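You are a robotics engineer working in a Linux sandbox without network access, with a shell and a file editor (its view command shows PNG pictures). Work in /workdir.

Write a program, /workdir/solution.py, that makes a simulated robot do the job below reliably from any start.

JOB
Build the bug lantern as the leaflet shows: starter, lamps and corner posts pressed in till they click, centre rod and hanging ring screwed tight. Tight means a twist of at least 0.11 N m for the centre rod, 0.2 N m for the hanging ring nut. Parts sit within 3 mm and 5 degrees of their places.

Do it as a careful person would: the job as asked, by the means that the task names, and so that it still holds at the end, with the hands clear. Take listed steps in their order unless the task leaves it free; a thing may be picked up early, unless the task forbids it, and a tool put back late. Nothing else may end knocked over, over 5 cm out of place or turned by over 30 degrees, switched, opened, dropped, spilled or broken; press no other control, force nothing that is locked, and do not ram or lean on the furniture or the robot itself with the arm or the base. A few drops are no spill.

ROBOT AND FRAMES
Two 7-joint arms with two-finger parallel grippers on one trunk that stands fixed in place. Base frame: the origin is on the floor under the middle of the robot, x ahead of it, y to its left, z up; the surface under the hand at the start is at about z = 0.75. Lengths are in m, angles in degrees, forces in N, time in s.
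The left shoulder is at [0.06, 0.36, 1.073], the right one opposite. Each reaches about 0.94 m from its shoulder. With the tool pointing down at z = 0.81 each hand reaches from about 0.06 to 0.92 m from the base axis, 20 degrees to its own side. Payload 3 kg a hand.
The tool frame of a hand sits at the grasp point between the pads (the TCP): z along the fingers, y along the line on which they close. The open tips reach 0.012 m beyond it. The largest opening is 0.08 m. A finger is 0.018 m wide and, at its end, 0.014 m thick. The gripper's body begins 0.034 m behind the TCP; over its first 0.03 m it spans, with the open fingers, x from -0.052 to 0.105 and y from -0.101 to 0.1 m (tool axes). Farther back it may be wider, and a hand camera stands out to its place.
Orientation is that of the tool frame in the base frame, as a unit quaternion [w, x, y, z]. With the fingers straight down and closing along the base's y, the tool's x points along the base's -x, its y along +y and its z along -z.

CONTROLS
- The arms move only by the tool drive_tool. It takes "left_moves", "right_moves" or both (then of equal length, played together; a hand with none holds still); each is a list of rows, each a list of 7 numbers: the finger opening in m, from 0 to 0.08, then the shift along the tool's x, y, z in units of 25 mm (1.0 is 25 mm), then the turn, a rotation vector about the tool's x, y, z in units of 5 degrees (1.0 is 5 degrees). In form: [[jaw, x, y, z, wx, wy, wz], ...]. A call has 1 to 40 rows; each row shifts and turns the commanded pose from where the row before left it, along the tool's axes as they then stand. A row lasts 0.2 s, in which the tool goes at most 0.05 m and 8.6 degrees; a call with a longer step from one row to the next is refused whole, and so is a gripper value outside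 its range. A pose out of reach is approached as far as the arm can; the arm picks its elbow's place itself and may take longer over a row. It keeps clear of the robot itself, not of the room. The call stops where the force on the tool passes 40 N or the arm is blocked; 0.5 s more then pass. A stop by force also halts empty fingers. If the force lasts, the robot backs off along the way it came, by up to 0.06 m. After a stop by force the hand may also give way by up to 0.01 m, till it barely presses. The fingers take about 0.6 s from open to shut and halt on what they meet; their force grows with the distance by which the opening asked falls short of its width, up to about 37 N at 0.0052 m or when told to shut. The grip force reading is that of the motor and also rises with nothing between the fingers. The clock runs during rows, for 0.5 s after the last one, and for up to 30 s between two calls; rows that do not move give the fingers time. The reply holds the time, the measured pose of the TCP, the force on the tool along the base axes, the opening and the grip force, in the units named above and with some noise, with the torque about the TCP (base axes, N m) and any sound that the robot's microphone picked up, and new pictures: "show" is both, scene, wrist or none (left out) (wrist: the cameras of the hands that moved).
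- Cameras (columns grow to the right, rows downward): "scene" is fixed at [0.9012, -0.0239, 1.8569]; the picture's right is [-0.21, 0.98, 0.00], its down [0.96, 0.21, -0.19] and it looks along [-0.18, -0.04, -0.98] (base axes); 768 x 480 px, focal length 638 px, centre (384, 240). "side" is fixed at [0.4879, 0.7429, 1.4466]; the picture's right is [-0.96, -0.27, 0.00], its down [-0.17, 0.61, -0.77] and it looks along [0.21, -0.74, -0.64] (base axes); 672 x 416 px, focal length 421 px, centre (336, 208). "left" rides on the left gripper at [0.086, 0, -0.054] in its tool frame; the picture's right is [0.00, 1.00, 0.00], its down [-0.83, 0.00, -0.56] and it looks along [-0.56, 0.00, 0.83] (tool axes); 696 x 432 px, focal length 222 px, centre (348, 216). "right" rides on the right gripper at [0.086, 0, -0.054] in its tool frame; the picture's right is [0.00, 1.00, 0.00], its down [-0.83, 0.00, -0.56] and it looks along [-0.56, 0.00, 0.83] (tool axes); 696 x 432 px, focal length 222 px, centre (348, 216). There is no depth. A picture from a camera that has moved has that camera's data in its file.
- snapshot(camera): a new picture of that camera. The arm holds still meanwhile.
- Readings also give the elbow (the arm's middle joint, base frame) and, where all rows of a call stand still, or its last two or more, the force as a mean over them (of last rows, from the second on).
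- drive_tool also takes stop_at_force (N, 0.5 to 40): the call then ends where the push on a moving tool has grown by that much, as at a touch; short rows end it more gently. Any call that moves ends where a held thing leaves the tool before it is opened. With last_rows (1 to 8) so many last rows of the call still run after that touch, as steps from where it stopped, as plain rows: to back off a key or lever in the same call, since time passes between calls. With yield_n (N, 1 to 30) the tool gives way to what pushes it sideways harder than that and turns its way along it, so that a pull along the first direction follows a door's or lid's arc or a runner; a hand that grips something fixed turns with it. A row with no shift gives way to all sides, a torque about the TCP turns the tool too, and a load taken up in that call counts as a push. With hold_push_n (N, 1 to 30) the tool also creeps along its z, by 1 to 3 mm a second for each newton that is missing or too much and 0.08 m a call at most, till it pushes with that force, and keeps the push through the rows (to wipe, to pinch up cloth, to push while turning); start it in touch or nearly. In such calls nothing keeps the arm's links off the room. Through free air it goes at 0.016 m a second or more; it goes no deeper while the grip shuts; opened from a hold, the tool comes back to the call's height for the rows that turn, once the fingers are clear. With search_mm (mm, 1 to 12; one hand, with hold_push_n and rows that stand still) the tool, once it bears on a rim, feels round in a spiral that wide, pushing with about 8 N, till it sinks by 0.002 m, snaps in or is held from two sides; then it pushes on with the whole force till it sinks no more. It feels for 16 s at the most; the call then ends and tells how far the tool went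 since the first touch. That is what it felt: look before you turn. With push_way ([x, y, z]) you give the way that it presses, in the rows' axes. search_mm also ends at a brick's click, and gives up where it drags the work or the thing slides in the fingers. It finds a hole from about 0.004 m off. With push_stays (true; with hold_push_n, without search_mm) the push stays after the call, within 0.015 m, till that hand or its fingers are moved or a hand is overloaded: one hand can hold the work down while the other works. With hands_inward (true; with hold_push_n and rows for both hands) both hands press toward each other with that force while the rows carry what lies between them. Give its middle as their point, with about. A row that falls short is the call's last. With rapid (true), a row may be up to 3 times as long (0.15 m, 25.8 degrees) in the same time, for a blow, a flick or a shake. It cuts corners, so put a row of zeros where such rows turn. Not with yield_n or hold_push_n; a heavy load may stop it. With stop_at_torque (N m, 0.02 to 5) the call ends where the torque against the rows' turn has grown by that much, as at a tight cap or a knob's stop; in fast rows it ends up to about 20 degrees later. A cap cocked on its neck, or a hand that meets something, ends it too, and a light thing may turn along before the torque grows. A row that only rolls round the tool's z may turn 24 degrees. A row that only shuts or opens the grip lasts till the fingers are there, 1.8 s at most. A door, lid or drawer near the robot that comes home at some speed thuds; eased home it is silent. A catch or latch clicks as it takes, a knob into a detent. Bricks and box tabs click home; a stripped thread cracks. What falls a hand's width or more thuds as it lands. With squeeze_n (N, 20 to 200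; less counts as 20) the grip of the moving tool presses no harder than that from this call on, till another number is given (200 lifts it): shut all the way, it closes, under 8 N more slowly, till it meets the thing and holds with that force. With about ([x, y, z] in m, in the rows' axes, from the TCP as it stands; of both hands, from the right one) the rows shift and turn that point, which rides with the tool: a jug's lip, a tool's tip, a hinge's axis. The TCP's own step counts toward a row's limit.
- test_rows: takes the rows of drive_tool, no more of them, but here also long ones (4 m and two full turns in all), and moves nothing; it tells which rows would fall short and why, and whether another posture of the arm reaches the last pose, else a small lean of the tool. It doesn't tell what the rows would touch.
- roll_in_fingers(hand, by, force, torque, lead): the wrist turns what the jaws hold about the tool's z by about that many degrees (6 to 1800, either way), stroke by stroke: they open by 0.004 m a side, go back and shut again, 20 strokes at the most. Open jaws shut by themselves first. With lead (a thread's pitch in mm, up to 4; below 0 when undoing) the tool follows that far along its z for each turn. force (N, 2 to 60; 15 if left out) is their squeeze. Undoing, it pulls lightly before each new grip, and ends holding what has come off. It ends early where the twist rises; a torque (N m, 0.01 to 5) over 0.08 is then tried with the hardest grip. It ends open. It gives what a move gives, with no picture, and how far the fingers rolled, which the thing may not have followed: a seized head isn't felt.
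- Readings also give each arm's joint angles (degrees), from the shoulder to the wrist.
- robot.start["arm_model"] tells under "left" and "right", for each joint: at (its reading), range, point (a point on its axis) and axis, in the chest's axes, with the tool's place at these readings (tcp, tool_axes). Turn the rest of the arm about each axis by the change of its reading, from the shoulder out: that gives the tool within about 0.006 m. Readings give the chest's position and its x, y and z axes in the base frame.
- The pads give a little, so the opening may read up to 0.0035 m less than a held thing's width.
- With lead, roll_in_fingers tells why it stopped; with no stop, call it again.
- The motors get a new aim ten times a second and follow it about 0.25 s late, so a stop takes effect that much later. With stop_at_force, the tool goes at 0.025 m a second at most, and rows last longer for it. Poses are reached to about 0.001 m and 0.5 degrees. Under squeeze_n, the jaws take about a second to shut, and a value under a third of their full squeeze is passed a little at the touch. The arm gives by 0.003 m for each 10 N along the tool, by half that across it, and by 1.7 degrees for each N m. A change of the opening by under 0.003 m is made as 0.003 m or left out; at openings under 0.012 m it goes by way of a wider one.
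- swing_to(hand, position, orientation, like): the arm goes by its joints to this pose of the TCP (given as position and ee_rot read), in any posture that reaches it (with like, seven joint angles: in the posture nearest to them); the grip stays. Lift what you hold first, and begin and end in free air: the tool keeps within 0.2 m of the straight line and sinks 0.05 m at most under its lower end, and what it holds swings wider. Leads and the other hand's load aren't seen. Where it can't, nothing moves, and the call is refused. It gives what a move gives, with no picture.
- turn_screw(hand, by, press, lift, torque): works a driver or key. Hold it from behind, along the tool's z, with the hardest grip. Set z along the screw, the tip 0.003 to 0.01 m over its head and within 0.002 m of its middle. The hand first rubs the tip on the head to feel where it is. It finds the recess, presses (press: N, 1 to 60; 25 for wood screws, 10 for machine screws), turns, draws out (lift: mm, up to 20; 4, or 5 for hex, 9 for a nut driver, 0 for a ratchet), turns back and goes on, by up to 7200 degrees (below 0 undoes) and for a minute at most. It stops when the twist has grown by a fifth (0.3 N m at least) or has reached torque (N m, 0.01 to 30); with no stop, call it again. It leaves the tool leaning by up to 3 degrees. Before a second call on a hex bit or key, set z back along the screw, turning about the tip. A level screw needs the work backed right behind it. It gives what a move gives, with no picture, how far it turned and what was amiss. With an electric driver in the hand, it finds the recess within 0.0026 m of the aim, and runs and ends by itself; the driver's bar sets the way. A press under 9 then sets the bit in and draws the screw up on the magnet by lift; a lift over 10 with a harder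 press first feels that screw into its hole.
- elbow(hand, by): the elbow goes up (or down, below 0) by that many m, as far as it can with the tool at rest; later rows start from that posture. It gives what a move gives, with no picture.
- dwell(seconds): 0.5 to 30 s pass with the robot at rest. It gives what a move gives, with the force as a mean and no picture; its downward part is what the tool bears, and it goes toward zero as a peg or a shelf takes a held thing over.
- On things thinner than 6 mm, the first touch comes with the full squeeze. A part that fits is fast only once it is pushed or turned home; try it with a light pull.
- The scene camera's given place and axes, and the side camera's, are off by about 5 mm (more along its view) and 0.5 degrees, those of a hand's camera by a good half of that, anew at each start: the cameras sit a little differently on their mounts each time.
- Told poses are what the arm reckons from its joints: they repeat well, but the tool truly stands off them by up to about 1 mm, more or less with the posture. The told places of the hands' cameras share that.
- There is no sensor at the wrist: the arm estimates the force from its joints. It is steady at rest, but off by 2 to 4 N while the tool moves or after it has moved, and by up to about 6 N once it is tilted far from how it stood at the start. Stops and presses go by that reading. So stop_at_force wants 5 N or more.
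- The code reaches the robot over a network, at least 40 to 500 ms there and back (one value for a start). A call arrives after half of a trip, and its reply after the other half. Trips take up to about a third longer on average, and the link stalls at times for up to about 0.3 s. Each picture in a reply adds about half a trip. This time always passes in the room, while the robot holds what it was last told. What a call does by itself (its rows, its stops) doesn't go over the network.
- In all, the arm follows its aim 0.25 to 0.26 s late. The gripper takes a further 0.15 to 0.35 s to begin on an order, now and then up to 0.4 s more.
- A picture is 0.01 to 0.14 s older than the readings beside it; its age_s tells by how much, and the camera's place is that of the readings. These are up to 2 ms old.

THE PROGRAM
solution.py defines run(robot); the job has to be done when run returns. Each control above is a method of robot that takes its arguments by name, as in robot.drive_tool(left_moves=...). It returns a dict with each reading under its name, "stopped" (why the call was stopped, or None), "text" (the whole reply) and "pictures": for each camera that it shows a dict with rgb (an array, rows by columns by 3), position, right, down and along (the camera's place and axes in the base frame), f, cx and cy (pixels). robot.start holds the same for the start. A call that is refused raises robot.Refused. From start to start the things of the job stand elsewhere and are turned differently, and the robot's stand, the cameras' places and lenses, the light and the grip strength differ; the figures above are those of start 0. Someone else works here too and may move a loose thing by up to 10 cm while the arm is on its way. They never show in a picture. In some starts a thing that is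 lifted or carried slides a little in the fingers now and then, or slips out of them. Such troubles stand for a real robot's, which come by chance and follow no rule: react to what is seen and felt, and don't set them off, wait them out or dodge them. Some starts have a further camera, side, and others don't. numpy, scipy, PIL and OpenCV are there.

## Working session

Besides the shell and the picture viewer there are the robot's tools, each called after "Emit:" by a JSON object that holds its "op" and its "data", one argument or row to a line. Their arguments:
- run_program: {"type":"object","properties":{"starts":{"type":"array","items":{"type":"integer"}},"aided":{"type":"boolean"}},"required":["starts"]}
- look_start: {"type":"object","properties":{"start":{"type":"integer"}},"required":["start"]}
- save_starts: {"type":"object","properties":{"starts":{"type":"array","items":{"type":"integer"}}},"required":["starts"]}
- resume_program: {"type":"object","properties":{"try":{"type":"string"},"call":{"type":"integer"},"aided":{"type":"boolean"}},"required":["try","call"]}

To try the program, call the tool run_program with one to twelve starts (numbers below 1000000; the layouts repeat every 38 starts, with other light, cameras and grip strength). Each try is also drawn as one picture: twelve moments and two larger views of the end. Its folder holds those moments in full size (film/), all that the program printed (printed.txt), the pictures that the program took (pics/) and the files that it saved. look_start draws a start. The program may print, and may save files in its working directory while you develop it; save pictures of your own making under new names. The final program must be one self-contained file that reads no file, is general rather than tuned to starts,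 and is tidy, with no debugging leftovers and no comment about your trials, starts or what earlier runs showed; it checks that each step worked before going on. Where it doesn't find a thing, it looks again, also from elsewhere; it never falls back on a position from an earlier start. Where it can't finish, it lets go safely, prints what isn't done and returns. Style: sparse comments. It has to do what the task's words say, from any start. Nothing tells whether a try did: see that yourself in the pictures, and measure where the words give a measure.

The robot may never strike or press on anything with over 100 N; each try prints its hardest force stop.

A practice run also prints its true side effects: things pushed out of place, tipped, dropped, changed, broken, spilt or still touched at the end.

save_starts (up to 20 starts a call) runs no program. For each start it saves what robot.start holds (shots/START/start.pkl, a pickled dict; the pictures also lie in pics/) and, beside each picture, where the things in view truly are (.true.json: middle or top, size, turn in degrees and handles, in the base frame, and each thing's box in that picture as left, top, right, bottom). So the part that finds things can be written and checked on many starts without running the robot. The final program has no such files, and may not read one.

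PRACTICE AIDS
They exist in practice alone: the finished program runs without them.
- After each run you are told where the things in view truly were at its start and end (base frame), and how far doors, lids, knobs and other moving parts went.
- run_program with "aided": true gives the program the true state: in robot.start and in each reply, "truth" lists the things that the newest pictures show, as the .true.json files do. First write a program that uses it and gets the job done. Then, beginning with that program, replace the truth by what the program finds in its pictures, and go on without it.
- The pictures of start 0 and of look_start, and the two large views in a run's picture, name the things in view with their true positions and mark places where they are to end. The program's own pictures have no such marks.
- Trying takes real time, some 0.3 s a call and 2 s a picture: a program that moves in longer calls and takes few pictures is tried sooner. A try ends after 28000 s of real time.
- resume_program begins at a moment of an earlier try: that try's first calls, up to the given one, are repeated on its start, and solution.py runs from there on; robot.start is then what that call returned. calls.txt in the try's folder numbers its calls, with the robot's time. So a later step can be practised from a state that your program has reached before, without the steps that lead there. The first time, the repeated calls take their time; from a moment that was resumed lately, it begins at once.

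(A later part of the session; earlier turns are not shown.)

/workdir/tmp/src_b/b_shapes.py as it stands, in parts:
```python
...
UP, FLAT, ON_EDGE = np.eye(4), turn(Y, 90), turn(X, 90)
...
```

Emit:
{"op": "run_program", "data": {
  "starts": [2,7,12,16,25,33],
  "aided": true
}}

```text
start 2: the program ran to its end; ended at 2097 s after 712 calls; force stops 2, the hardest at 56 N; side effects: none; picture: runs/016_start2/film.png
truly, at the start (base frame, m): bug lantern base middle [0.732, 0.065, 0.773], turned -91.0 degrees; guard panel middle [0.668, 0.458, 0.806], turned 0.0 degrees; guard panel middle [0.668, 0.408, 0.806], turned 0.0 degrees; guard panel middle [0.668, 0.358, 0.806], turned 0.0 degrees; guard panel middle [0.668, 0.308, 0.806], turned 0.0 degrees; wire grid middle [0.668, 0.254, 0.804], turned 0.0 degrees; wire grid middle [0.668, 0.204, 0.804], turned 0.0 degrees; lantern roof middle [0.678, -0.172, 0.772], turned 0.0 degrees; corner post middle [0.795, 0.21, 0.814], turned 0.0 degrees; corner post middle [0.795, 0.29, 0.814], turned 0.0 degrees; corner post middle [0.795, 0.37, 0.814], turned 0.0 degrees; corner post middle [0.795, 0.45, 0.814], turned 0.0 degrees; violet lamp middle [0.902, -0.394, 0.758], turned 48.0 degrees; violet lamp middle [0.916, -0.192, 0.758], turned 70.0 degrees; lamp starter middle [0.612, -0.365, 0.771], turned 0.0 degrees; centre rod middle [0.797, -0.286, 0.834], turned 0.0 degrees
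truly, at the end (base frame, m): bug lantern base middle [0.653, 0.047, 0.773], turned -91.0 degrees; guard panel middle [0.718, 0.046, 0.846], turned -91.0 degrees; guard panel middle [0.647, 0.505, 0.763], turned 5.0 degrees; guard panel middle [0.652, -0.019, 0.846], turned -1.0 degrees; guard panel middle [0.655, 0.113, 0.846], turned -1.0 degrees; wire grid middle [0.682, 0.047, 0.83], turned -91.0 degrees; wire grid middle [0.699, 0.179, 0.765], turned 1.0 degrees; lantern roof middle [0.678, -0.172, 0.772], turned 0.0 degrees; corner post middle [0.589, 0.114, 0.84], turned -2.0 degrees; corner post middle [0.586, -0.018, 0.84], turned -1.0 degrees; corner post middle [0.718, -0.02, 0.84], turned -1.0 degrees; corner post middle [0.72, 0.112, 0.84], turned -1.0 degrees; violet lamp middle [0.654, 0.081, 0.833], turned -91.0 degrees; violet lamp middle [0.653, 0.013, 0.833], turned -91.0 degrees; lamp starter middle [0.597, -0.376, 0.771], turned -60.0 degrees; centre rod middle [0.653, 0.047, 0.866], turned -1.0 degrees

start 7: the program ran to its end; ended at 2075 s after 660 calls; force stops 0; side effects: none; picture: runs/016_start7/film.png
truly, at the start (base frame, m): bug lantern base middle [0.76, 0.048, 0.773], turned -102.0 degrees; guard panel middle [0.668, 0.458, 0.806], turned 0.0 degrees; guard panel middle [0.668, 0.408, 0.806], turned 0.0 degrees; guard panel middle [0.668, 0.358, 0.806], turned 0.0 degrees; guard panel middle [0.668, 0.308, 0.806], turned 0.0 degrees; wire grid middle [0.668, 0.254, 0.804], turned 0.0 degrees; wire grid middle [0.668, 0.204, 0.804], turned 0.0 degrees; lantern roof middle [0.737, -0.153, 0.772], turned -178.0 degrees; corner post middle [0.795, 0.21, 0.814], turned 0.0 degrees; corner post middle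 [0.795, 0.29, 0.814], turned 0.0 degrees; corner post middle [0.795, 0.37, 0.814], turned 0.0 degrees; corner post middle [0.795, 0.45, 0.814], turned 0.0 degrees; violet lamp middle [0.862, -0.363, 0.758], turned 79.0 degrees; violet lamp middle [0.905, -0.259, 0.758], turned 113.0 degrees; lamp starter middle [0.62, -0.355, 0.771], turned 0.0 degrees; centre rod middle [0.805, -0.275, 0.834], turned 0.0 degrees
truly, at the end (base frame, m): bug lantern base middle [0.657, 0.048, 0.773], turned -94.0 degrees; guard panel middle [0.723, 0.044, 0.846], turned -94.0 degrees; guard panel middle [0.668, 0.411, 0.806], turned 0.0 degrees; guard panel middle [0.659, 0.383, 0.814], turned 0.0 degrees; guard panel middle [0.668, 0.311, 0.806], turned 0.0 degrees; wire grid middle [0.674, 0.281, 0.81], turned 0.0 degrees; wire grid middle [0.686, 0.046, 0.83], turned 86.0 degrees; lantern roof middle [0.737, -0.153, 0.772], turned -178.0 degrees; corner post middle [0.718, -0.023, 0.84], turned -4.0 degrees; corner post middle [0.596, 0.119, 0.84], turned -4.0 degrees; corner post middle [0.586, -0.013, 0.84], turned 176.0 degrees; corner post middle [0.727, 0.109, 0.84], turned -4.0 degrees; violet lamp middle [0.654, 0.014, 0.833], turned -95.0 degrees; violet lamp middle [0.659, 0.082, 0.833], turned 86.0 degrees; lamp starter middle [0.62, -0.355, 0.771], turned 0.0 degrees; centre rod middle [0.657, 0.048, 0.866], turned -5.0 degrees

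start 12: the program ran to its end; ended at 1161 s after 485 calls; force stops 0; side effects: none; picture: runs/016_start12/film.png
truly, at the start (base frame, m): bug lantern base middle [0.721, 0.101, 0.773], turned -91.0 degrees; guard panel middle [0.668, 0.508, 0.806], turned 0.0 degrees; guard panel middle [0.668, 0.458, 0.806], turned 0.0 degrees; guard panel middle [0.668, 0.408, 0.806], turned 0.0 degrees; guard panel middle [0.668, 0.358, 0.806], turned 0.0 degrees; wire grid middle [0.668, 0.304, 0.804], turned 0.0 degrees; wire grid middle [0.668, 0.254, 0.804], turned 0.0 degrees; lantern roof middle [0.685, -0.112, 0.772], turned 0.0 degrees; corner post middle [0.795, 0.26, 0.814], turned 0.0 degrees; corner post middle [0.795, 0.34, 0.814], turned 0.0 degrees; corner post middle [0.795, 0.42, 0.814], turned 0.0 degrees; corner post middle [0.795, 0.5, 0.814], turned 0.0 degrees; violet lamp middle [0.9, -0.156, 0.758], turned 156.0 degrees; violet lamp middle [0.886, -0.295, 0.758], turned -111.0 degrees; lamp starter middle [0.62, -0.305, 0.771], turned 0.0 degrees; centre rod middle [0.805, -0.225, 0.834], turned 0.0 degrees
truly, at the end (base frame, m): bug lantern base middle [0.656, 0.101, 0.773], turned -91.0 degrees; guard panel middle [0.589, 0.1, 0.846], turned -91.0 degrees; guard panel middle [0.721, 0.099, 0.846], turned -91.0 degrees; guard panel middle [0.654, 0.034, 0.846], turned -1.0 degrees; guard panel middle [0.656, 0.166, 0.846], turned -1.0 degrees; wire grid middle [0.685, 0.1, 0.83], turned -91.0 degrees; wire grid middle [0.627, 0.101, 0.83], turned -91.0 degrees; lantern roof middle [0.685, -0.112, 0.772], turned 0.0 degrees; corner post middle [0.723, 0.166, 0.84], turned -1.0 degrees; corner post middle [0.721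, 0.034, 0.84], turned -1.0 degrees; corner post middle [0.591, 0.167, 0.84], turned -1.0 degrees; corner post middle [0.589, 0.035, 0.84], turned -91.0 degrees; violet lamp middle [0.656, 0.135, 0.833], turned 90.0 degrees; violet lamp middle [0.655, 0.067, 0.833], turned -90.0 degrees; lamp starter middle [0.62, -0.305, 0.771], turned 0.0 degrees; centre rod middle [0.656, 0.101, 0.866], turned 0.0 degrees

start 16: the program ran to its end; ended at 1934 s after 716 calls; force stops 0; side effects: none; picture: runs/016_start16/film.png
truly, at the start (base frame, m): bug lantern base middle [0.732, 0.097, 0.773], turned -89.0 degrees; guard panel middle [0.668, 0.508, 0.806], turned 0.0 degrees; guard panel middle [0.668, 0.458, 0.806], turned 0.0 degrees; guard panel middle [0.668, 0.408, 0.806], turned 0.0 degrees; guard panel middle [0.668, 0.358, 0.806], turned 0.0 degrees; wire grid middle [0.668, 0.304, 0.804], turned 0.0 degrees; wire grid middle [0.668, 0.254, 0.804], turned 0.0 degrees; lantern roof middle [0.685, -0.112, 0.772], turned 0.0 degrees; corner post middle [0.795, 0.26, 0.814], turned 0.0 degrees; corner post middle [0.795, 0.34, 0.814], turned 0.0 degrees; corner post middle [0.795, 0.42, 0.814], turned 0.0 degrees; corner post middle [0.795, 0.5, 0.814], turned 0.0 degrees; violet lamp middle [0.74, -0.29, 0.806], turned 0.0 degrees; violet lamp middle [0.9, -0.207, 0.758], turned -115.0 degrees; lamp starter middle [0.62, -0.305, 0.771], turned 0.0 degrees; centre rod middle [0.805, -0.225, 0.834], turned 0.0 degrees
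truly, at the end (base frame, m): bug lantern base middle [0.654, 0.098, 0.773], turned -90.0 degrees; guard panel middle [0.588, 0.099, 0.846], turned -90.0 degrees; guard panel middle [0.654, 0.165, 0.846], turned 0.0 degrees; guard panel middle [0.72, 0.098, 0.846], turned -91.0 degrees; guard panel middle [0.65, 0.299, 0.772], turned 0.0 degrees; wire grid middle [0.625, 0.098, 0.83], turned 90.0 degrees; wire grid middle [0.683, 0.098, 0.83], turned -90.0 degrees; lantern roof middle [0.685, -0.112, 0.772], turned 0.0 degrees; corner post middle [0.72, 0.031, 0.84], turned 0.0 degrees; corner post middle [0.588, 0.164, 0.84], turned 0.0 degrees; corner post middle [0.588, 0.032, 0.84], turned -91.0 degrees; corner post middle [0.72, 0.163, 0.84], turned 0.0 degrees; violet lamp middle [0.654, 0.132, 0.833], turned 88.0 degrees; violet lamp middle [0.654, 0.064, 0.833], turned -91.0 degrees; lamp starter middle [0.62, -0.305, 0.771], turned 0.0 degrees; centre rod middle [0.654, 0.098, 0.866], turned -1.0 degrees

start 25: the program ran to its end; ended at 2411 s after 775 calls; force stops 0; side effects: none; picture: runs/016_start25/film.png
truly, at the start (base frame, m): bug lantern base middle [0.712, 0.099, 0.773], turned -92.0 degrees; guard panel middle [0.668, 0.508, 0.806], turned 0.0 degrees; guard panel middle [0.668, 0.458, 0.806], turned 0.0 degrees; guard panel middle [0.668, 0.408, 0.806], turned 0.0 degrees; guard panel middle [0.668, 0.358, 0.806], turned 0.0 degrees; wire grid middle [0.668, 0.304, 0.804], turned 0.0 degrees; wire grid middle [0.668, 0.254, 0.804], turned 0.0 degrees; lantern roof middle [0.667, -0.119, 0.772], turned 4.0 degrees; corner post middle [0.795, 0.26, 0.814], turned 0.0 degrees; corner post middle [0.795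, 0.34, 0.814], turned 0.0 degrees; corner post middle [0.795, 0.42, 0.814], turned 0.0 degrees; corner post middle [0.795, 0.5, 0.814], turned 0.0 degrees; violet lamp middle [0.913, -0.193, 0.758], turned -30.0 degrees; violet lamp middle [0.776, -0.363, 0.758], turned 3.0 degrees; lamp starter middle [0.616, -0.316, 0.771], turned 4.0 degrees; centre rod middle [0.795, -0.223, 0.834], turned 4.0 degrees
truly, at the end (base frame, m): bug lantern base middle [0.649, 0.096, 0.773], turned -91.0 degrees; guard panel middle [0.645, 0.555, 0.763], turned 3.0 degrees; guard panel middle [0.647, 0.031, 0.846], turned -1.0 degrees; guard panel middle [0.65, 0.162, 0.846], turned -1.0 degrees; guard panel middle [0.715, 0.094, 0.846], turned -92.0 degrees; wire grid middle [0.715, 0.302, 0.771], turned 1.0 degrees; wire grid middle [0.678, 0.095, 0.83], turned 89.0 degrees; lantern roof middle [0.667, -0.119, 0.772], turned 4.0 degrees; corner post middle [0.713, 0.028, 0.84], turned -1.0 degrees; corner post middle [0.584, 0.163, 0.84], turned -2.0 degrees; corner post middle [0.581, 0.031, 0.84], turned -1.0 degrees; corner post middle [0.716, 0.16, 0.84], turned -1.0 degrees; violet lamp middle [0.649, 0.13, 0.833], turned -90.0 degrees; violet lamp middle [0.648, 0.062, 0.833], turned -91.0 degrees; lamp starter middle [0.616, -0.316, 0.771], turned 4.0 degrees; centre rod middle [0.649, 0.096, 0.866], turned -1.0 degrees

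start 33: the program ran to its end; ended at 1785 s after 669 calls; force stops 0; side effects: none; picture: runs/016_start33/film.png
truly, at the start (base frame, m): bug lantern base middle [0.723, 0.055, 0.773], turned -89.0 degrees; guard panel middle [0.668, 0.458, 0.806], turned 0.0 degrees; guard panel middle [0.668, 0.408, 0.806], turned 0.0 degrees; guard panel middle [0.668, 0.358, 0.806], turned 0.0 degrees; guard panel middle [0.668, 0.308, 0.806], turned 0.0 degrees; wire grid middle [0.668, 0.254, 0.804], turned 0.0 degrees; wire grid middle [0.668, 0.204, 0.804], turned 0.0 degrees; lantern roof middle [0.686, -0.153, 0.772], turned 1.0 degrees; corner post middle [0.795, 0.21, 0.814], turned 0.0 degrees; corner post middle [0.795, 0.29, 0.814], turned 0.0 degrees; corner post middle [0.795, 0.37, 0.814], turned 0.0 degrees; corner post middle [0.795, 0.45, 0.814], turned 0.0 degrees; violet lamp middle [0.745, -0.33, 0.806], turned 1.0 degrees; violet lamp middle [0.917, -0.367, 0.758], turned 16.0 degrees; lamp starter middle [0.625, -0.347, 0.771], turned 1.0 degrees; centre rod middle [0.808, -0.263, 0.834], turned 1.0 degrees
truly, at the end (base frame, m): bug lantern base middle [0.66, 0.055, 0.773], turned -92.0 degrees; guard panel middle [0.636, 0.247, 0.772], turned 1.0 degrees; guard panel middle [0.657, -0.011, 0.846], turned -2.0 degrees; guard panel middle [0.725, 0.054, 0.846], turned -92.0 degrees; guard panel middle [0.661, 0.12, 0.846], turned -1.0 degrees; wire grid middle [0.688, 0.054, 0.83], turned -92.0 degrees; wire grid middle [0.632, 0.056, 0.83], turned 89.0 degrees; lantern roof middle [0.686, -0.153, 0.772], turned 1.0 degrees; corner post middle [0.724, -0.013, 0.84], turned -1.0 degrees; corner post middle [0.595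, 0.122, 0.84], turned -2.0 degrees; corner post middle [0.592, -0.01, 0.84], turned -2.0 degrees; corner post middle [0.727, 0.119, 0.84], turned -2.0 degrees; violet lamp middle [0.66, 0.089, 0.833], turned 88.0 degrees; violet lamp middle [0.659, 0.021, 0.833], turned 88.0 degrees; lamp starter middle [0.625, -0.347, 0.771], turned 1.0 degrees; centre rod middle [0.66, 0.055, 0.866], turned -3.0 degrees
```

```bash
cd /workdir/runs; cat > ../tmp/dr.sh <<'E'
#!/bin/bash
for d in "$@"; do echo "== $d"; awk '/LET FALL/{on=1} on' /workdir/runs/$d/log.txt | grep -E "LET FALL|TRUTH|PICK (wire|guard)|HAND OVER|SETBACK|GAVE UP|DRAGGED|DONE (wire|guard)|BACK |bad grip|CRASH" | sed -E 's/^ *[0-9]+ +([0-9]+) +[0-9]+ /\1 /; s/spot\([^)]*\) //; s/ along.*drag None//; s/ along.*drag/ drag/; s/(lean [0-9]+) .*/\1/; s/guard |wire //g; s/  +/ /g; s/TRUTH.*\] /TRUTH /' | cut -c1-110; done
E
chmod +x ../tmp/dr.sh; ../tmp/dr.sh 016_start2 016_start7 016_start12
```

```text
== 016_start2
601 LET FALL grid
621 TRUTH None
621 PICK grid left at [ 16. 0. 101.] cost 11.0 lean 31
682 DONE grid
682 PICK grid left at [-16. 0. 101.] cost 11.2 lean 30
702 LET FALL grid
722 TRUTH None
722 PICK grid left at [46. 0. 43.4] cost 37.4 SCOOP open 35 lean 27
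750 SETBACK: the grid lies otherwise than it seemed to
779 SETBACK: there is no way to take the grid
798 PICK grid left at [-46. 0. 43.4] cost 35.5 SCOOP open 36 lean 27
823 bad grip 0 0.0
847 SETBACK: the jaws missed the grid
862 PICK grid left at [-46. 0. 43.4] cost 35.4 SCOOP open 36 lean 27
875 SETBACK: the grid lies otherwise than it seemed to
877 PICK grid left at [-46. -0. 50.] cost 37.9 SCOOP open 37 lean 27
895 bad grip 0 0.0
919 SETBACK: the jaws missed the grid
933 PICK grid left at [-46. 0. 43.4] cost 35.2 SCOOP open 35 lean 27
957 bad grip 0 0.0
981 SETBACK: the jaws missed the grid
1002 PICK grid left at [-46. -0. 50.] cost 37.1 SCOOP open 35 lean 27
1026 bad grip 0 0.0
1050 SETBACK: the jaws missed the grid
1050 GAVE UP grid the jaws missed the grid
1230 PICK panel left at [ 37. 0. 100.] cost 5.3 lean 0
1256 LET FALL panel
1276 TRUTH in slot
1276 PICK panel left at [ 37. 0. 100.] cost 5.5 lean 0
1318 bad grip 15.0 14.8
1331 SETBACK: the jaws missed the panel
1334 PICK panel left at [ 37. 0. 100.] cost 5.2 lean 0
1370 DONE panel
1370 PICK panel left at [ 37. -0. 100.] cost 6.1 lean 0
1395 LET FALL panel
1416 TRUTH None
1416 PICK panel left at [-58. 0. 45.1] cost 30.4 SCOOP open 43 lean 27
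1462 bad grip 0 0.0
1486 SETBACK: the jaws missed the panel
1518 PICK panel left at [-58. -0. 38.3] cost 30.6 SCOOP open 42 lean 26
1539 bad grip 42.44579175396697 42.9
1562 SETBACK: the jaws missed the panel
1595 PICK panel left at [-37. 0. 100.] cost 6.0 lean 0
1631 DONE panel
1631 PICK panel left at [-37. 0. 100.] cost 6.0 lean 0
1666 DONE panel
1666 PICK panel left at [ 0. -0. 5.] cost 32.7 SCOOP open 18 lean 0
1700 SETBACK: the panel had moved
1732 PICK panel left at [61. -0. 45.1] cost 33.3 SCOOP open 35 lean 26
1760 bad grip 0 0.0
1783 SETBACK: the jaws missed the panel
1816 PICK panel left at [61. -0. 38.3] cost 32.6 SCOOP open 35 lean 26
1848 bad grip 0 0.0
1871 SETBACK: the jaws missed the panel
1904 PICK panel left at [61. -0. 38.3] cost 37.1 SCOOP open 50 lean 20
1916 SETBACK: the panel lies otherwise than it seemed to
1919 PICK panel left at [61. -0. 38.3] cost 36.9 SCOOP open 50 lean 20
1937 bad grip 50.286614351094556 50.3
1960 SETBACK: the jaws missed the panel
1993 PICK panel left at [61. 0. 38.3] cost 34.4 SCOOP open 34 lean 26
2007 SETBACK: the panel lies otherwise than it seemed to
2010 PICK panel left at [ 0. 0. -1.] cost 38.2 SCOOP open 22 lean 22
2032 bad grip 0 0.0
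2054 SETBACK: the jaws missed the panel
2054 GAVE UP panel the jaws missed the panel
== 016_start7
461 LET FALL grid
482 TRUTH None
482 PICK grid left at [ 16. 0. 101.] cost 10.8 lean 30
619 SETBACK: the grid does not go in
645 DONE grid
670 SETBACK: there is no way to take the grid
713 SETBACK: there is no way to take the grid
769 SETBACK: there is no way to take the grid
825 SETBACK: there is no way to take the grid
881 SETBACK: there is no way to take the grid
937 SETBACK: there is no way to take the grid
969 PICK grid left at [35.1 -0. 98. ] cost 38.5 SCOOP open 18 lean 27
1013 bad grip 0 0.0
1035 SETBACK: the jaws missed the grid
1035 GAVE UP grid the jaws missed the grid
1202 SETBACK: the left hand stopped in row 4 (left hand): the held thing left the tool; the commanded pose is 
1260 SETBACK: the left hand stopped in row 4 (left hand): the held thing left the tool; the commanded pose is 
1320 SETBACK: the corner post lies otherwise than it seemed to
1336 SETBACK: the corner post lies otherwise than it seemed to
1357 SETBACK: the corner post lies otherwise than it seemed to
1389 HAND OVER corner post left at [ 0. 0. 104.] cost 4.3 [ 580. 93.3 1039.6] z[ 0 -79 61] yaw -90.0
1440 PICK panel left at [-37. 0. 100.] cost 5.4 lean 0
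1468 LET FALL panel
1493 TRUTH None
1493 PICK panel left at [ 37. 0. 100.] cost 5.6 lean 0
1565 DONE panel
1565 PICK panel left at [ -0. -0. 110.] cost 39.4 lean 45
1676 SETBACK: the rack is nowhere to be seen
1691 PICK panel left at [ -0. -0. 110.] cost 39.4 lean 45
1801 SETBACK: the rack is nowhere to be seen
1801 GAVE UP panel the rack is nowhere to be seen
1826 PICK panel left at [ -0. -0. 110.] cost 39.4 lean 45
1930 SETBACK: the rack is nowhere to be seen
1930 GAVE UP panel the rack is nowhere to be seen
1944 PICK panel left at [ -0. -0. 110.] cost 39.4 lean 45
2054 SETBACK: the rack is nowhere to be seen
2054 GAVE UP panel the rack is nowhere to be seen
== 016_start12
411 LET FALL grid
431 TRUTH None
431 PICK grid left at [-16. -0. 96.] cost 10.8 lean 20
481 DONE grid
481 PICK grid left at [-16. 0. 96.] cost 11.5 lean 30
501 LET FALL grid
528 TRUTH None
528 PICK grid left at [41. 0. 98.] cost 45.5 SCOOP open 18 lean 8
585 BACK grid
585 PICK grid left at [16. 0. 96.] cost 11.4 lean 30
621 DONE grid
762 PICK panel left at [-37. 0. 100.] cost 5.3 lean 0
784 LET FALL panel
808 TRUTH None
808 PICK panel left at [ 37. -0. 100.] cost 5.6 lean 0
857 DONE panel
857 PICK panel left at [ 37. 0. 100.] cost 6.5 lean 0
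900 DONE panel
900 PICK panel left at [74. -9. 82.9] drag [38. 0. 0.] cost 67.4 SCOOP open 14 lean 0
946 DRAGGED [38. 0. 0.] ERR [-0. 4.7 2.5] tilt 20.5/27 yaw -180.0/0.0
965 PICK panel left at [-40. -0. 99.] cost 16.3 SCOOP open 18 lean 22
1048 DONE panel
1048 PICK panel left at [ 37. 0. 100.] cost 6.7 lean 0
1067 LET FALL panel
1087 TRUTH in slot
1087 PICK panel left at [-37. -0. 100.] cost 7.0 lean 0
1150 DONE panel
```

```bash
cd /workdir; ls; wc -l src/*; cat tmp/build.sh; cat tmp/dr.sh; cat tmp/ev.sh; ls tries 2>/dev/null | tail -30
```

```text
__pycache__
pics
runs
shots
solution.py
src
start0
tmp
   216 src/a_geom.py
   219 src/b_shapes.py
   446 src/c_vision.py
   181 src/d_hand.py
   518 src/e_plan.py
   643 src/f_job.py
    44 src/y_drop.py
   147 src/z_dev.py
  2414 total
#!/bin/bash
cd /workdir
if [ "$1" = final ]; then cat src/[a-f]_*.py | grep -v '# dev$' > solution.py; else cat src/[a-f]_*.py src/z_dev.py $1 > solution.py; fi
python3 -m py_compile solution.py && wc -l solution.py
#!/bin/bash
for d in "$@"; do echo "== $d"; awk '/LET FALL/{on=1} on' /workdir/runs/$d/log.txt | grep -E "LET FALL|TRUTH|PICK (wire|guard)|HAND OVER|SETBACK|GAVE UP|DRAGGED|DONE (wire|guard)|BACK |bad grip|CRASH" | sed -E 's/^ *[0-9]+ +([0-9]+) +[0-9]+ /\1 /; s/spot\([^)]*\) //; s/ along.*drag None//; s/ along.*drag/ drag/; s/(lean [0-9]+) .*/\1/; s/guard |wire //g; s/  +/ /g; s/TRUTH.*\] /TRUTH /' | cut -c1-110; done
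#!/bin/bash
# ev.sh RUNDIR t0 t1 [width]
awk -v a=$2 -v b=$3 '$2>=a && $2<=b' /workdir/runs/$1/log.txt | grep 'PICK\|LAY\|HAND OVER\|SETBACK\|LET FALL\|DONE\|BACK\|GAVE\|DRAGGED\|seek\|JUMP\|bad grip\|felt' | cut -c7-12,17- | sed 's/  */ /g; s/drag None //; s/skew 0 //; s/\[ /[/g; s/-0\. /0 /g; s/\. / /g; s/\.\]/]/g' | cut -c1-${4:-170}
```

```bash
cd /workdir; cat src/a_geom.py src/b_shapes.py
```

```text
"""Builds the bug lantern in the leaflet's order. Lengths are in mm, angles in degrees."""
import contextlib
import functools
import itertools
from dataclasses import dataclass, replace

import cv2
import numpy as np
from scipy.optimize import least_squares
from scipy.spatial import ConvexHull, cKDTree
from scipy.spatial.transform import Rotation

X, Y, Z = np.eye(3)
TABLE = 750.0
RNG = np.random.default_rng(1)


# ---------------------------------------------------------------- geometry

def unit(v):
    return v / (np.linalg.norm(v, axis=-1, keepdims=True) + 1e-12)


def shift(*p):
    T = np.eye(4)
    T[:3, 3] = np.hstack(p)
    return T


def turn(axis, angle=1.0):
    T = np.eye(4)
    T[:3, :3] = Rotation.from_rotvec(np.multiply(axis, angle), degrees=True).as_matrix()
    return T


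def frame(p, x, y, z):
    T = shift(p)
    T[:3, :3] = np.column_stack([x, y, z])
    return T


def inv(T):
    return frame(-T[:3, :3].T @ T[:3, 3], *T[:3, :3])


def apply(T, points):
    return np.asarray(points, float) @ T[:3, :3].T + T[:3, 3]


def twist(d):
    return shift(d[:3]) @ turn(d[3:])


def untwist(T):
    return np.r_[T[:3, 3], Rotation.from_matrix(T[:3, :3]).as_rotvec(degrees=True)]


def apart(A, B):
    d = untwist(inv(A) @ B)
    return np.linalg.norm(d[:3]), np.linalg.norm(d[3:])


def above(T, height):
    return shift(0, 0, height) @ T


def spun(T, point, axis, angle):
    return shift(point) @ turn(axis, angle) @ shift(-np.asarray(point)) @ T


def angle_between(a, b):
    return np.degrees(np.arccos(np.clip(np.sum(a * b, -1), -1, 1)))


def yaw_of(T):
    return np.degrees(np.arctan2(T[1, 0], T[0, 0]))


def wrap(angle, period=360):
    return (angle + period / 2) % period - period / 2


def box(x0, x1, y0, y1, z0, z1):
    return np.array(list(itertools.product((x0, x1), (y0, y1), (z0, z1))), float)


def disc(r, z, sides=16):
    a = np.arange(sides) * 2 * np.pi / sides
    r = r * 2 / (1 + np.cos(np.pi / sides))
    return np.column_stack([r * np.cos(a), r * np.sin(a), np.full(sides, float(z))])


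def drum(r, z0, z1):
    return np.vstack([disc(r, z0), disc(r, z1)])


def rounded(w, d, r, z):
    a = np.radians([0, 30, 60, 90])
    arc = np.column_stack([w - r + r * np.cos(a), d - r + r * np.sin(a), np.full(4, float(z))])
    return np.vstack([arc, arc[::-1] * [-1, 1, 1], arc * [-1, -1, 1], arc[::-1] * [1, -1, 1]])


def oblong(w, d, z):
    return np.array([[w, d, z], [-w, d, z], [-w, -d, z], [w, -d, z]], float)


def walls(*outlines):
    """The convex pieces of a closed wall whose cross-section runs through the given outlines."""
    rings = np.array(outlines)
    return [np.vstack([rings[:, i - 1], rings[:, i]]) for i in range(rings.shape[1])]


def chamfered(wall, z0, z1):
    return (0, z0), (0, z1), (0.25 * wall, z1), (wall, z1 - wall), (wall, z0)


def socket(w, d, wall, z0, z1):
    return walls(*[oblong(w - inset, d - inset, z) for inset, z in chamfered(wall, z0, z1)])


def sleeve(r, wall, z0, z1):
    return walls(*[disc(r - inset, z, 12) for inset, z in chamfered(wall, z0, z1)])


def paint(colour, solids, T=np.eye(4)):
    return [(apply(T, s), colour) for s in solids]


GREEN, CREAM, BLACK, GREY, WOOD, VIOLET, BRASS, STEEL, RED, WHITE, PAD = range(11)
COLOURS = np.array([(40, 68, 40), (195, 175, 145), (32, 30, 30), (155, 140, 122), (160, 112, 68), (120, 88, 145),
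                    (185, 125, 35), (135, 122, 105), (160, 35, 30), (175, 165, 150), (55, 48, 48)], float)


class Shape:
    """A union of coloured convex solids, with points sampled along its edges and over its skin."""

    def __init__(self, solids, pitch=2.0):
        self.solids, self.pitch = solids, pitch
        planes, edges, skin = [], [], []
        for points, _ in solids:
            hull = ConvexHull(points)
            faces = np.unique(np.round(hull.equations, 3) + 0.0, axis=0)
            planes.append(faces)
            for i, corners in enumerate(hull.simplices):
                for k, j in enumerate(hull.neighbors[i]):
                    n1, n2 = hull.equations[i, :3], hull.equations[j, :3]
                    if j > i and n1 @ n2 < 0.995:
                        a, b = points[np.delete(corners, k)]
                        n = max(1, round(np.linalg.norm(b - a) / pitch))
                        along = a + np.outer((np.arange(n) + 0.5) / n, b - a)
                        edges.append(np.hstack([along, np.tile(np.r_[unit(b - a), n1, n2], (n, 1))]))
            low, high = points.min(0), points.max(0)
            lattice = np.stack(np.meshgrid(*[np.linspace(a, b, int((b - a) / 7) + 2) for a, b in zip(low, high)]), -1)
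            lattice = lattice.reshape(-1, 3)
            height = lattice @ faces[:, :3].T + faces[:, 3]
            lattice -= height.max(1, keepdims=True) * faces[height.argmax(1), :3]
            on = (abs(height.max(1)) < 4) & ((lattice @ faces[:, :3].T + faces[:, 3]).max(1) < 0.2)
            skin += [points, lattice[on]]
        most = max(map(len, planes))
        self.planes = np.array([np.resize(p, (most, 4)) for p in planes], np.float32)
        self.colours = np.array([c for _, c in solids])
        self.low = np.array([p.min(0) for p, _ in solids], np.float32)
        self.high = np.array([p.max(0) for p, _ in solids], np.float32)
        edges = np.vstack(edges)
        self.edges = edges[RNG.permutation(len(edges))].reshape(-1, 4, 3)
        skin = np.vstack(skin + [edges[:, :3]])
        self.skin = skin[np.unique(np.round(skin / 4), axis=0, return_index=True)[1]]
        self.middle = (self.low.min(0) + self.high.max(0)).astype(float) / 2
        self.radius = np.linalg.norm(self.skin - self.middle, axis=1).max()

    def holds(self, points, depth):
        """How many of the points lie so deep inside."""
        near = points[np.linalg.norm(points - self.middle, axis=1) < self.radius]
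        return sum(((near @ p[:, :3].T + p[:, 3]).max(1) < -depth).sum() for p in self.planes)

    def cast(self, origin, rays):
        """For the rays that hit: their indices, distances, colours and the normals there."""
        origin, rays = origin.astype(np.float32), rays.astype(np.float32)
        slope = 1 / (rays + 1e-9)
        enter, leave = np.zeros((1, 1), np.float32), np.full((1, 1), 1e5, np.float32)
        for k in range(3):
            a, b = (np.outer(slope[:, k], bound[:, k] - origin[k]) for bound in (self.low, self.high))
            enter, leave = np.maximum(enter, np.minimum(a, b)), np.minimum(leave, np.maximum(a, b))
        r, s = np.nonzero(enter <= leave)
        rate = np.einsum('nkj,nj->nk', self.planes[s, :, :3], rays[r]) + 1e-9
        t = -(self.planes[:, :, :3] @ origin + self.planes[:, :, 3])[s] / rate
        face = np.where(rate < 0, t, -1e9).argmax(1)
        enter = t[np.arange(len(r)), face]
        hit = np.flatnonzero((enter < np.where(rate > 0, t, 1e9).min(1)) & (enter > 0))
        hit = hit[np.argsort(enter[hit])]
        hit = hit[np.unique(r[hit], return_index=True)[1]]
        return r[hit], enter[hit], self.colours[s[hit]], self.planes[s[hit], face[hit], :3]


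def joined(bodies):
    return Shape([(apply(T, s), c) for shape, T in bodies for s, c in shape.solids], bodies[0][0].pitch)


def skin_of(bodies):
    return np.vstack([apply(T, shape.skin) for shape, T in bodies] or [np.zeros(3)]).astype(np.float32)


def cast(origin, rays, bodies):
    """Distance, colour, normal and body index of what each ray meets first; bodies are (shape, pose) pairs."""
    depth = np.where(rays[:, 2] < -0.05, (TABLE - 0.5 - origin[2]) / np.minimum(rays[:, 2], -0.05), 1e4)
    colour, normal, owner = np.full(len(rays), WOOD), np.tile(Z, (len(rays), 1)), np.full(len(rays), -1)
    for k, (shape, T) in enumerate(bodies):
        to = apply(T, shape.middle) - origin
        near = np.flatnonzero((rays @ to) ** 2 > to @ to - shape.radius ** 2 - 1)
        if not len(near):
            continue
        i, t, c, n = shape.cast((origin - T[:3, 3]) @ T[:3, :3], rays[near] @ T[:3, :3])
        first = (t < depth[near[i]]) | (owner[near[i]] < 0)
        i = near[i[first]]
        depth[i], colour[i], normal[i], owner[i] = t[first], c[first], n[first] @ T[:3, :3].T, k
    return depth, colour, normal, owner


# ---------------------------------------------------------------- the hand and the kit

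def finger_shape():
    def slab(x, *section):
        return np.array([(s * x, y, z) for y, z in section for s in (-1, 1)])

    body = [slab(8.75, (9.55, 10), (14.5, 10), (14.6, -5.5), (9.55, -5.5)),
            slab(9.4, (8.1, -5.5), (15.3, -5.5), (26.2, -21.8), (17.1, -21.8)),
            slab(9.4, (12.5, -24), (26.2, -21.8), (26.2, -34), (11, -34))]
    return paint(PAD, [slab(8.75, (0, 10), (9.55, 10), (9.55, -5.2), (0, -5.2))]) + paint(WHITE, body)


def finger_pair(gap):
    """Both fingers, with only those edges that stand out clearly in the hand's own camera."""
    shape = Shape([((s + [0, gap / 2, 0]) * [1, side, 1], c) for s, c in finger_shape() for side in (1, -1)], 1.0)
    y, z, lengthwise = abs(shape.edges[:, 0, 1]) - gap / 2, shape.edges[:, 0, 2], abs(shape.edges[:, 1, 1]) < 0.9
    shape.edges = shape.edges[(y > 2.5) & ((z > -19) | ((y > 20) & (z > -30) & lengthwise))]
    return shape


FINGERS = [Shape([(s * [1, side, 1], c) for s, c in finger_shape()], 3.0) for side in (1, -1)]
HAND_BOXES = [(-20, 20, -103, 103, -48, -34), (-26, 26, -104, 104, -104, -48), (-53, -26, -17, 17, -82, -44),
              (74, 114, -15, 15, -84, -46), (26, 56, -8, 8, -100, -76), (56, 80, -8, 8, -90, -66),
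              (-45, 45, -45, 45, -260, -94), (-75, -20, -80, -20, -150, -104)]
FINGER_BOXES = [(-9, 9, 0, 14.6, -5.5, 11), (-9.5, 9.5, 8, 20.5, -14, -5.5), (-9.5, 9.5, 11, 26.2, -34, -14)]
LINK = 62.0
PALM = Shape(paint(WHITE, [box(-15, 15, -100, 100, -60, -34)]), 20.0)
BODY = Shape(paint(WHITE, [box(*b) for b in HAND_BOXES]), 6.0)


def finger_bodies(tool, gap):
    return [(FINGERS[0], tool @ shift(0, gap / 2, 0)), (FINGERS[1], tool @ shift(0, -gap / 2, 0))]


FLOOR = 30.0
QUARTERS = [turn(Z, a) for a in (0, 90, 180, 270)]
HALVES = QUARTERS[::2]
ROUND = [turn(Z, a) for a in range(0, 360, 30)]


def base_solids():
    slab = [rounded(78.5, 78.5, 1, 0), rounded(81.5, 81.5, 4, 3), rounded(81.5, 81.5, 4, 28.5),
            rounded(80, 80, 2.5, FLOOR)]
    solids = paint(GREEN, [np.vstack(slab)])
    for T in QUARTERS:
        solids += paint(GREEN, socket(13.3, 13.3, 3, FLOOR, 44), T @ shift(66, 66, 0))
        solids += paint(GREEN, [box(62.2, 70, -52.7, 52.7, FLOOR, 43.7)], T)
    for T in HALVES:
        solids += paint(BLACK, socket(48.5, 5, 3, FLOOR, 42), T @ shift(0, 28.5, 0))
        solids += paint(CREAM, socket(12.5, 19.5, 3.1, FLOOR, 43), T @ shift(34, 0, 0))
    return solids + paint(CREAM, sleeve(13.4, 2.8, FLOOR, 41), shift(0, -48, 0)) + paint(STEEL, [drum(3.1, FLOOR, 41)])


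def tray_solids():
    rim = walls(rounded(125.5, 165.5, 13, 0), rounded(125.5, 165.5, 13, 11.5), rounded(123.5, 163.5, 11, 11.5),
                rounded(123.5, 163.5, 11, 0))
    return paint(GREY, [np.vstack([rounded(123.5, 163.5, 11, 0), rounded(123.5, 163.5, 11, 4)])] + rim)


def plate_solids(colour, w, h, bars, bar):
    rails = [box(-w, w, -1.5, 1.5, 0, 13.5), box(-w, w, -1.5, 1.5, h - 13.5, h)]
    rails += [box(x, x + 8, -1.5, 1.5, 13.5, h - 13.5) for x in (-w, w - 8)]
    places = np.linspace(8 - w, w - 8, bars + 2)[1:-1]
    return paint(colour, rails + [box(x - bar, x + bar, -1.2, 1.2, 13.5, h - 13.5) for x in places])


def lamp_solids():
    tube = np.vstack([disc(6.25, 24, 12), disc(6.25, 99, 12), disc(4.7, 103, 12), disc(2, 105, 12)])
    return paint(CREAM, [box(-8.8, 8.8, -16, 16, 0, 24)]) + paint(VIOLET, [tube + [0, 7.2, 0], tube - [0, 7.2, 0]])


def ring_solids():
    hoop = walls(*[disc(13.6 + 2.2 * np.cos(a), 2.2 * np.sin(a), 14) for a in np.arange(10) * np.pi / 5])
    return paint(BRASS, [drum(12, 0, 16.5)]) + paint(BRASS, hoop, shift(0, 0, 31) @ turn(Y, 90))


def roof_solids():
    boss = walls(disc(13.8, 17), disc(13.8, 36), disc(3.6, 36), disc(3.6, 17))
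    return paint(GREEN, [np.vstack([oblong(84, 84, 0), oblong(84, 84, 8.3), oblong(12, 12, 22)])] + boss)


ROD_SLOT = shift(95, -45, 4)
SLOTS = {('rack', 'wire grid'): [shift(-42, y, 4) for y in (-126, -76)],
         ('rack', 'corner post'): [shift(85, y, 4) for y in (-120, -40, 40, 120)],
         ('rack', 'guard panel'): [shift(-42, y, 4) for y in (-22, 28, 78, 128)],
         ('tray', 'centre rod'): [ROD_SLOT]}


def rack_solids():
    sizes = {'wire grid': (48, 4.6), 'corner post': (13.2, 13.2), 'guard panel': (63, 4.6)}
    return tray_solids() + [s for name, size in sizes.items() for T in SLOTS['rack', name]
                            for s in paint(GREY, socket(*size, 2.6, 0, 16), T)]


def holder_solids():
    lamps = [s for x in (30, 90) for s in paint(GREY, socket(12, 19.5, 3, 4, 12), shift(x, -110, 0))]
    return tray_solids() + lamps + paint(GREY, sleeve(11, 3, 0, 21), ROD_SLOT)


BASE = Shape(base_solids())
RACK = Shape(rack_solids(), 4.0)
TRAY = Shape(holder_solids(), 3.0)
LEAFLET = Shape(paint(CREAM, [box(0, 2, -210, 210, 0, 297)], turn(Y, 29)), 4.0)
ROD = Shape(paint(STEEL, [drum(7, 0, 89), drum(9.2, 89, 114.5), drum(2.5, 114.5, 160)]))
STARTER = Shape(paint(CREAM, [drum(10.4, 0, 20.3), drum(10.4, 27.3, 34)]) + paint(RED, [drum(10.4, 20.3, 27.3)]), 1.0)
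LAMP = Shape(lamp_solids(), 1.5)
GRID = Shape(plate_solids(STEEL, 45, 100, 0, 0), 1.5)
POST = Shape(paint(BLACK, [box(-5.1, 5.1, -5.1, 5.1, 0, 120)] + [apply(T, box(2.6, 10, 2.6, 10, 0, 120)) for T in QUARTERS]))
PANEL = Shape(plate_solids(GREEN, 60, 104, 8, 1.5))
ROOF = Shape(roof_solids())
RING = Shape(ring_solids(), 1.0)


def resting(shape, *turns):
    """The poses in which the shape rests on the origin after each of these turns."""
    poses = [T @ shift(-shape.middle) for T in turns]
    return [shift(0, 0, -apply(T, shape.skin)[:, 2].min()) @ T for T in poses]


def perches(shape, lying, dips):
    """Poses in which a shape that lies like this may be propped on other things."""
    return [above(T, height) for dip, T in zip(dips, resting(shape, *[turn(Y, dip) @ lying for dip in dips]))
            for height in (0, 16)[:1 + (abs(dip) < 15)]]


def either_end_up(turns, height):
    return turns + [T @ shift(0, 0, height) @ turn(X, 180) for T in turns]


@dataclass(eq=False)
class Spot:
    """A place to grip a part: its x and z, the width there and the ways the jaws may lie round the part's axis.
    It is amid if the part runs on evenly to both sides."""
    x: float
    z: float
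    width: float
    spins: list
    cost: float = 0.0
    amid: bool = False


@dataclass(eq=False)
class Kind:
    """turns leave it looking the same; seats are in the base's frame; depth is how far it goes in and lean how far
    the hand may lean while fitting it; from a tilt of `rights` it drops back on its foot; tight is in N m; lying, it
    may be tilted by `rocks` from its rests; quality is the share of its edges that a clear picture shows; swivel is
    how far it may be turned on the table."""
    name: str
    shape: Shape
    turns: list
    rests: list
    spots: list = ()
    seats: list = ()
    depth: float = 0.0
    fastening: str = 'loose'
    lean: float = 40.0
    rights: float = 0.0
    tight: float = 0.0
    rocks: float = 0.1
    quality: float = 0.6
    swivel: float = 180.0
    perches: list = ()
    more_spots: list = ()
    propped: bool = False

    @property
    def plate(self):
        return self.shape in (GRID, PANEL)

    @property
    def long(self):
        """Whether there is room for both hands on it."""
        return self.plate or self.shape in (ROD, POST)

    def fallen(self):
        return replace(self, rests=[*self.rests, *self.perches], spots=[*self.spots, *self.more_spots], rocks=4, propped=True)


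UP, FLAT, ON_EDGE = np.eye(4), turn(Y, 90), turn(X, 90)
CROSSWISE, LENGTHWISE = QUARTERS[1::2], [turn(X, 90), turn(X, -90)]
RING_RESTS = (0, 0), (0, 14), (20, 9), (-20, 9), (38, 0), (-38, 0), (90, -5)
KINDS = {k.name: k for k in [
    Kind('base', BASE, [UP], [UP], [Spot(x, 46.5, 67, HALVES) for x in (28, -28)]),
    Kind('rack', RACK, [UP], [UP], swivel=30),
    Kind('tray', TRAY, [UP], [UP], swivel=30),
    Kind('leaflet', LEAFLET, [UP], [UP], swivel=30),
    Kind('centre rod', ROD, ROUND, resting(ROD, UP, turn(Y, 88.6)),
         [Spot(0, 134, 5, ROUND), Spot(0, 102, 18.4, ROUND, 2), Spot(0, 70, 14, ROUND, 1, True)],
         [shift(0, 0, 36)], 5, 'screw', 64, tight=0.11, perches=perches(ROD, FLAT, (0, -8, 8, -18, 18, -30, -45, -62)),
         more_spots=[Spot(0, z, 14, ROUND, 1, z > 10) for z in (8, 23, 38, 54)] + [Spot(0, 150, 5, ROUND, 1)]),
    Kind('starter', STARTER, ROUND, resting(STARTER, UP, FLAT),
         [Spot(0, 27, 20.8, ROUND), Spot(0, 31, 20.8, ROUND, 0.7), Spot(0, 17, 34, LENGTHWISE, 4)],
         [shift(0, -48, FLOOR)], 11, 'press', 40, 16, perches=perches(STARTER, FLAT, (0, -25, 25))),
    Kind('lamp', LAMP, HALVES, resting(LAMP, UP, turn(Y, 92), turn(X, 91.6)),
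         [Spot(0, 12, 32, HALVES), Spot(0, 12, 17.6, CROSSWISE, 0.3)]
         + [Spot(0, z, 27, HALVES, 0, 50 < z < 80) for z in (42, 61, 76, 91)]
         + [Spot(0, z, 12.5, CROSSWISE, 0.3, z == 61) for z in (61, 88)],
         [T @ shift(34, 0, FLOOR) for T in HALVES], 13, 'press',
         perches=[T for lying in (FLAT, FLAT @ turn(Z, 90)) for T in perches(LAMP, lying, (0, -10, 10, -25, 25))]),
    Kind('wire grid', GRID, either_end_up(HALVES, 100), resting(GRID, UP, ON_EDGE),
         [Spot(x, z, 3, HALVES, abs(x) / 40 + (z - 96) / 6)
          for x in (0, 8, -8, 16, -16, 24, -24, 34, -34, 42, -42) for z in (96, 101)],
         [T @ shift(0, 29, FLOOR) for T in HALVES], 12, lean=55),
    Kind('corner post', POST, either_end_up(QUARTERS, 120), resting(POST, UP, FLAT),
         [Spot(0, z, 20, QUARTERS) for z in (104, 16)] + [Spot(0, 60, 20, QUARTERS, 1, True)],
         [T @ shift(66, 66, FLOOR) for T in QUARTERS], 15, 'press', perches=perches(POST, FLAT, (0, 7, 17, 30, 48, 68)),
         more_spots=[Spot(0, z, 20, QUARTERS, 1, 10 < z < 110) for z in (6, 24, 36, 48, 72, 84, 96, 114)]),
    Kind('guard panel', PANEL, either_end_up(HALVES, 104), resting(PANEL, UP, ON_EDGE),
         [Spot(x, 100, 3, HALVES, abs(x) / 40) for x in (0, 18, -18, 28, -28, 37, -37)] + [Spot(0, 110, 3, HALVES, 30)],
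         [T @ shift(0, 66, 44) for T in QUARTERS], 106, lean=55),
    Kind('roof', ROOF, QUARTERS, [UP], [Spot(0, 36, 27.6, ROUND)], [shift(0, 0, 144)], 46, quality=0.75,
         perches=perches(ROOF, UP, (3, 8, 18))),
    Kind('hanging ring', RING, HALVES, resting(RING, UP, *[turn(Y, 90 + dip) @ turn(Z, roll) for roll, dip in RING_RESTS]),
         [Spot(0, 45, 4.4, CROSSWISE), Spot(0, 11, 24, ROUND), Spot(0, 23.4, 46.8, LENGTHWISE, 4)],
         [shift(0, 0, 186) @ T for T in ROUND[:6]], 4, 'screw', 25, 23, tight=0.2, rocks=4),
]}
```

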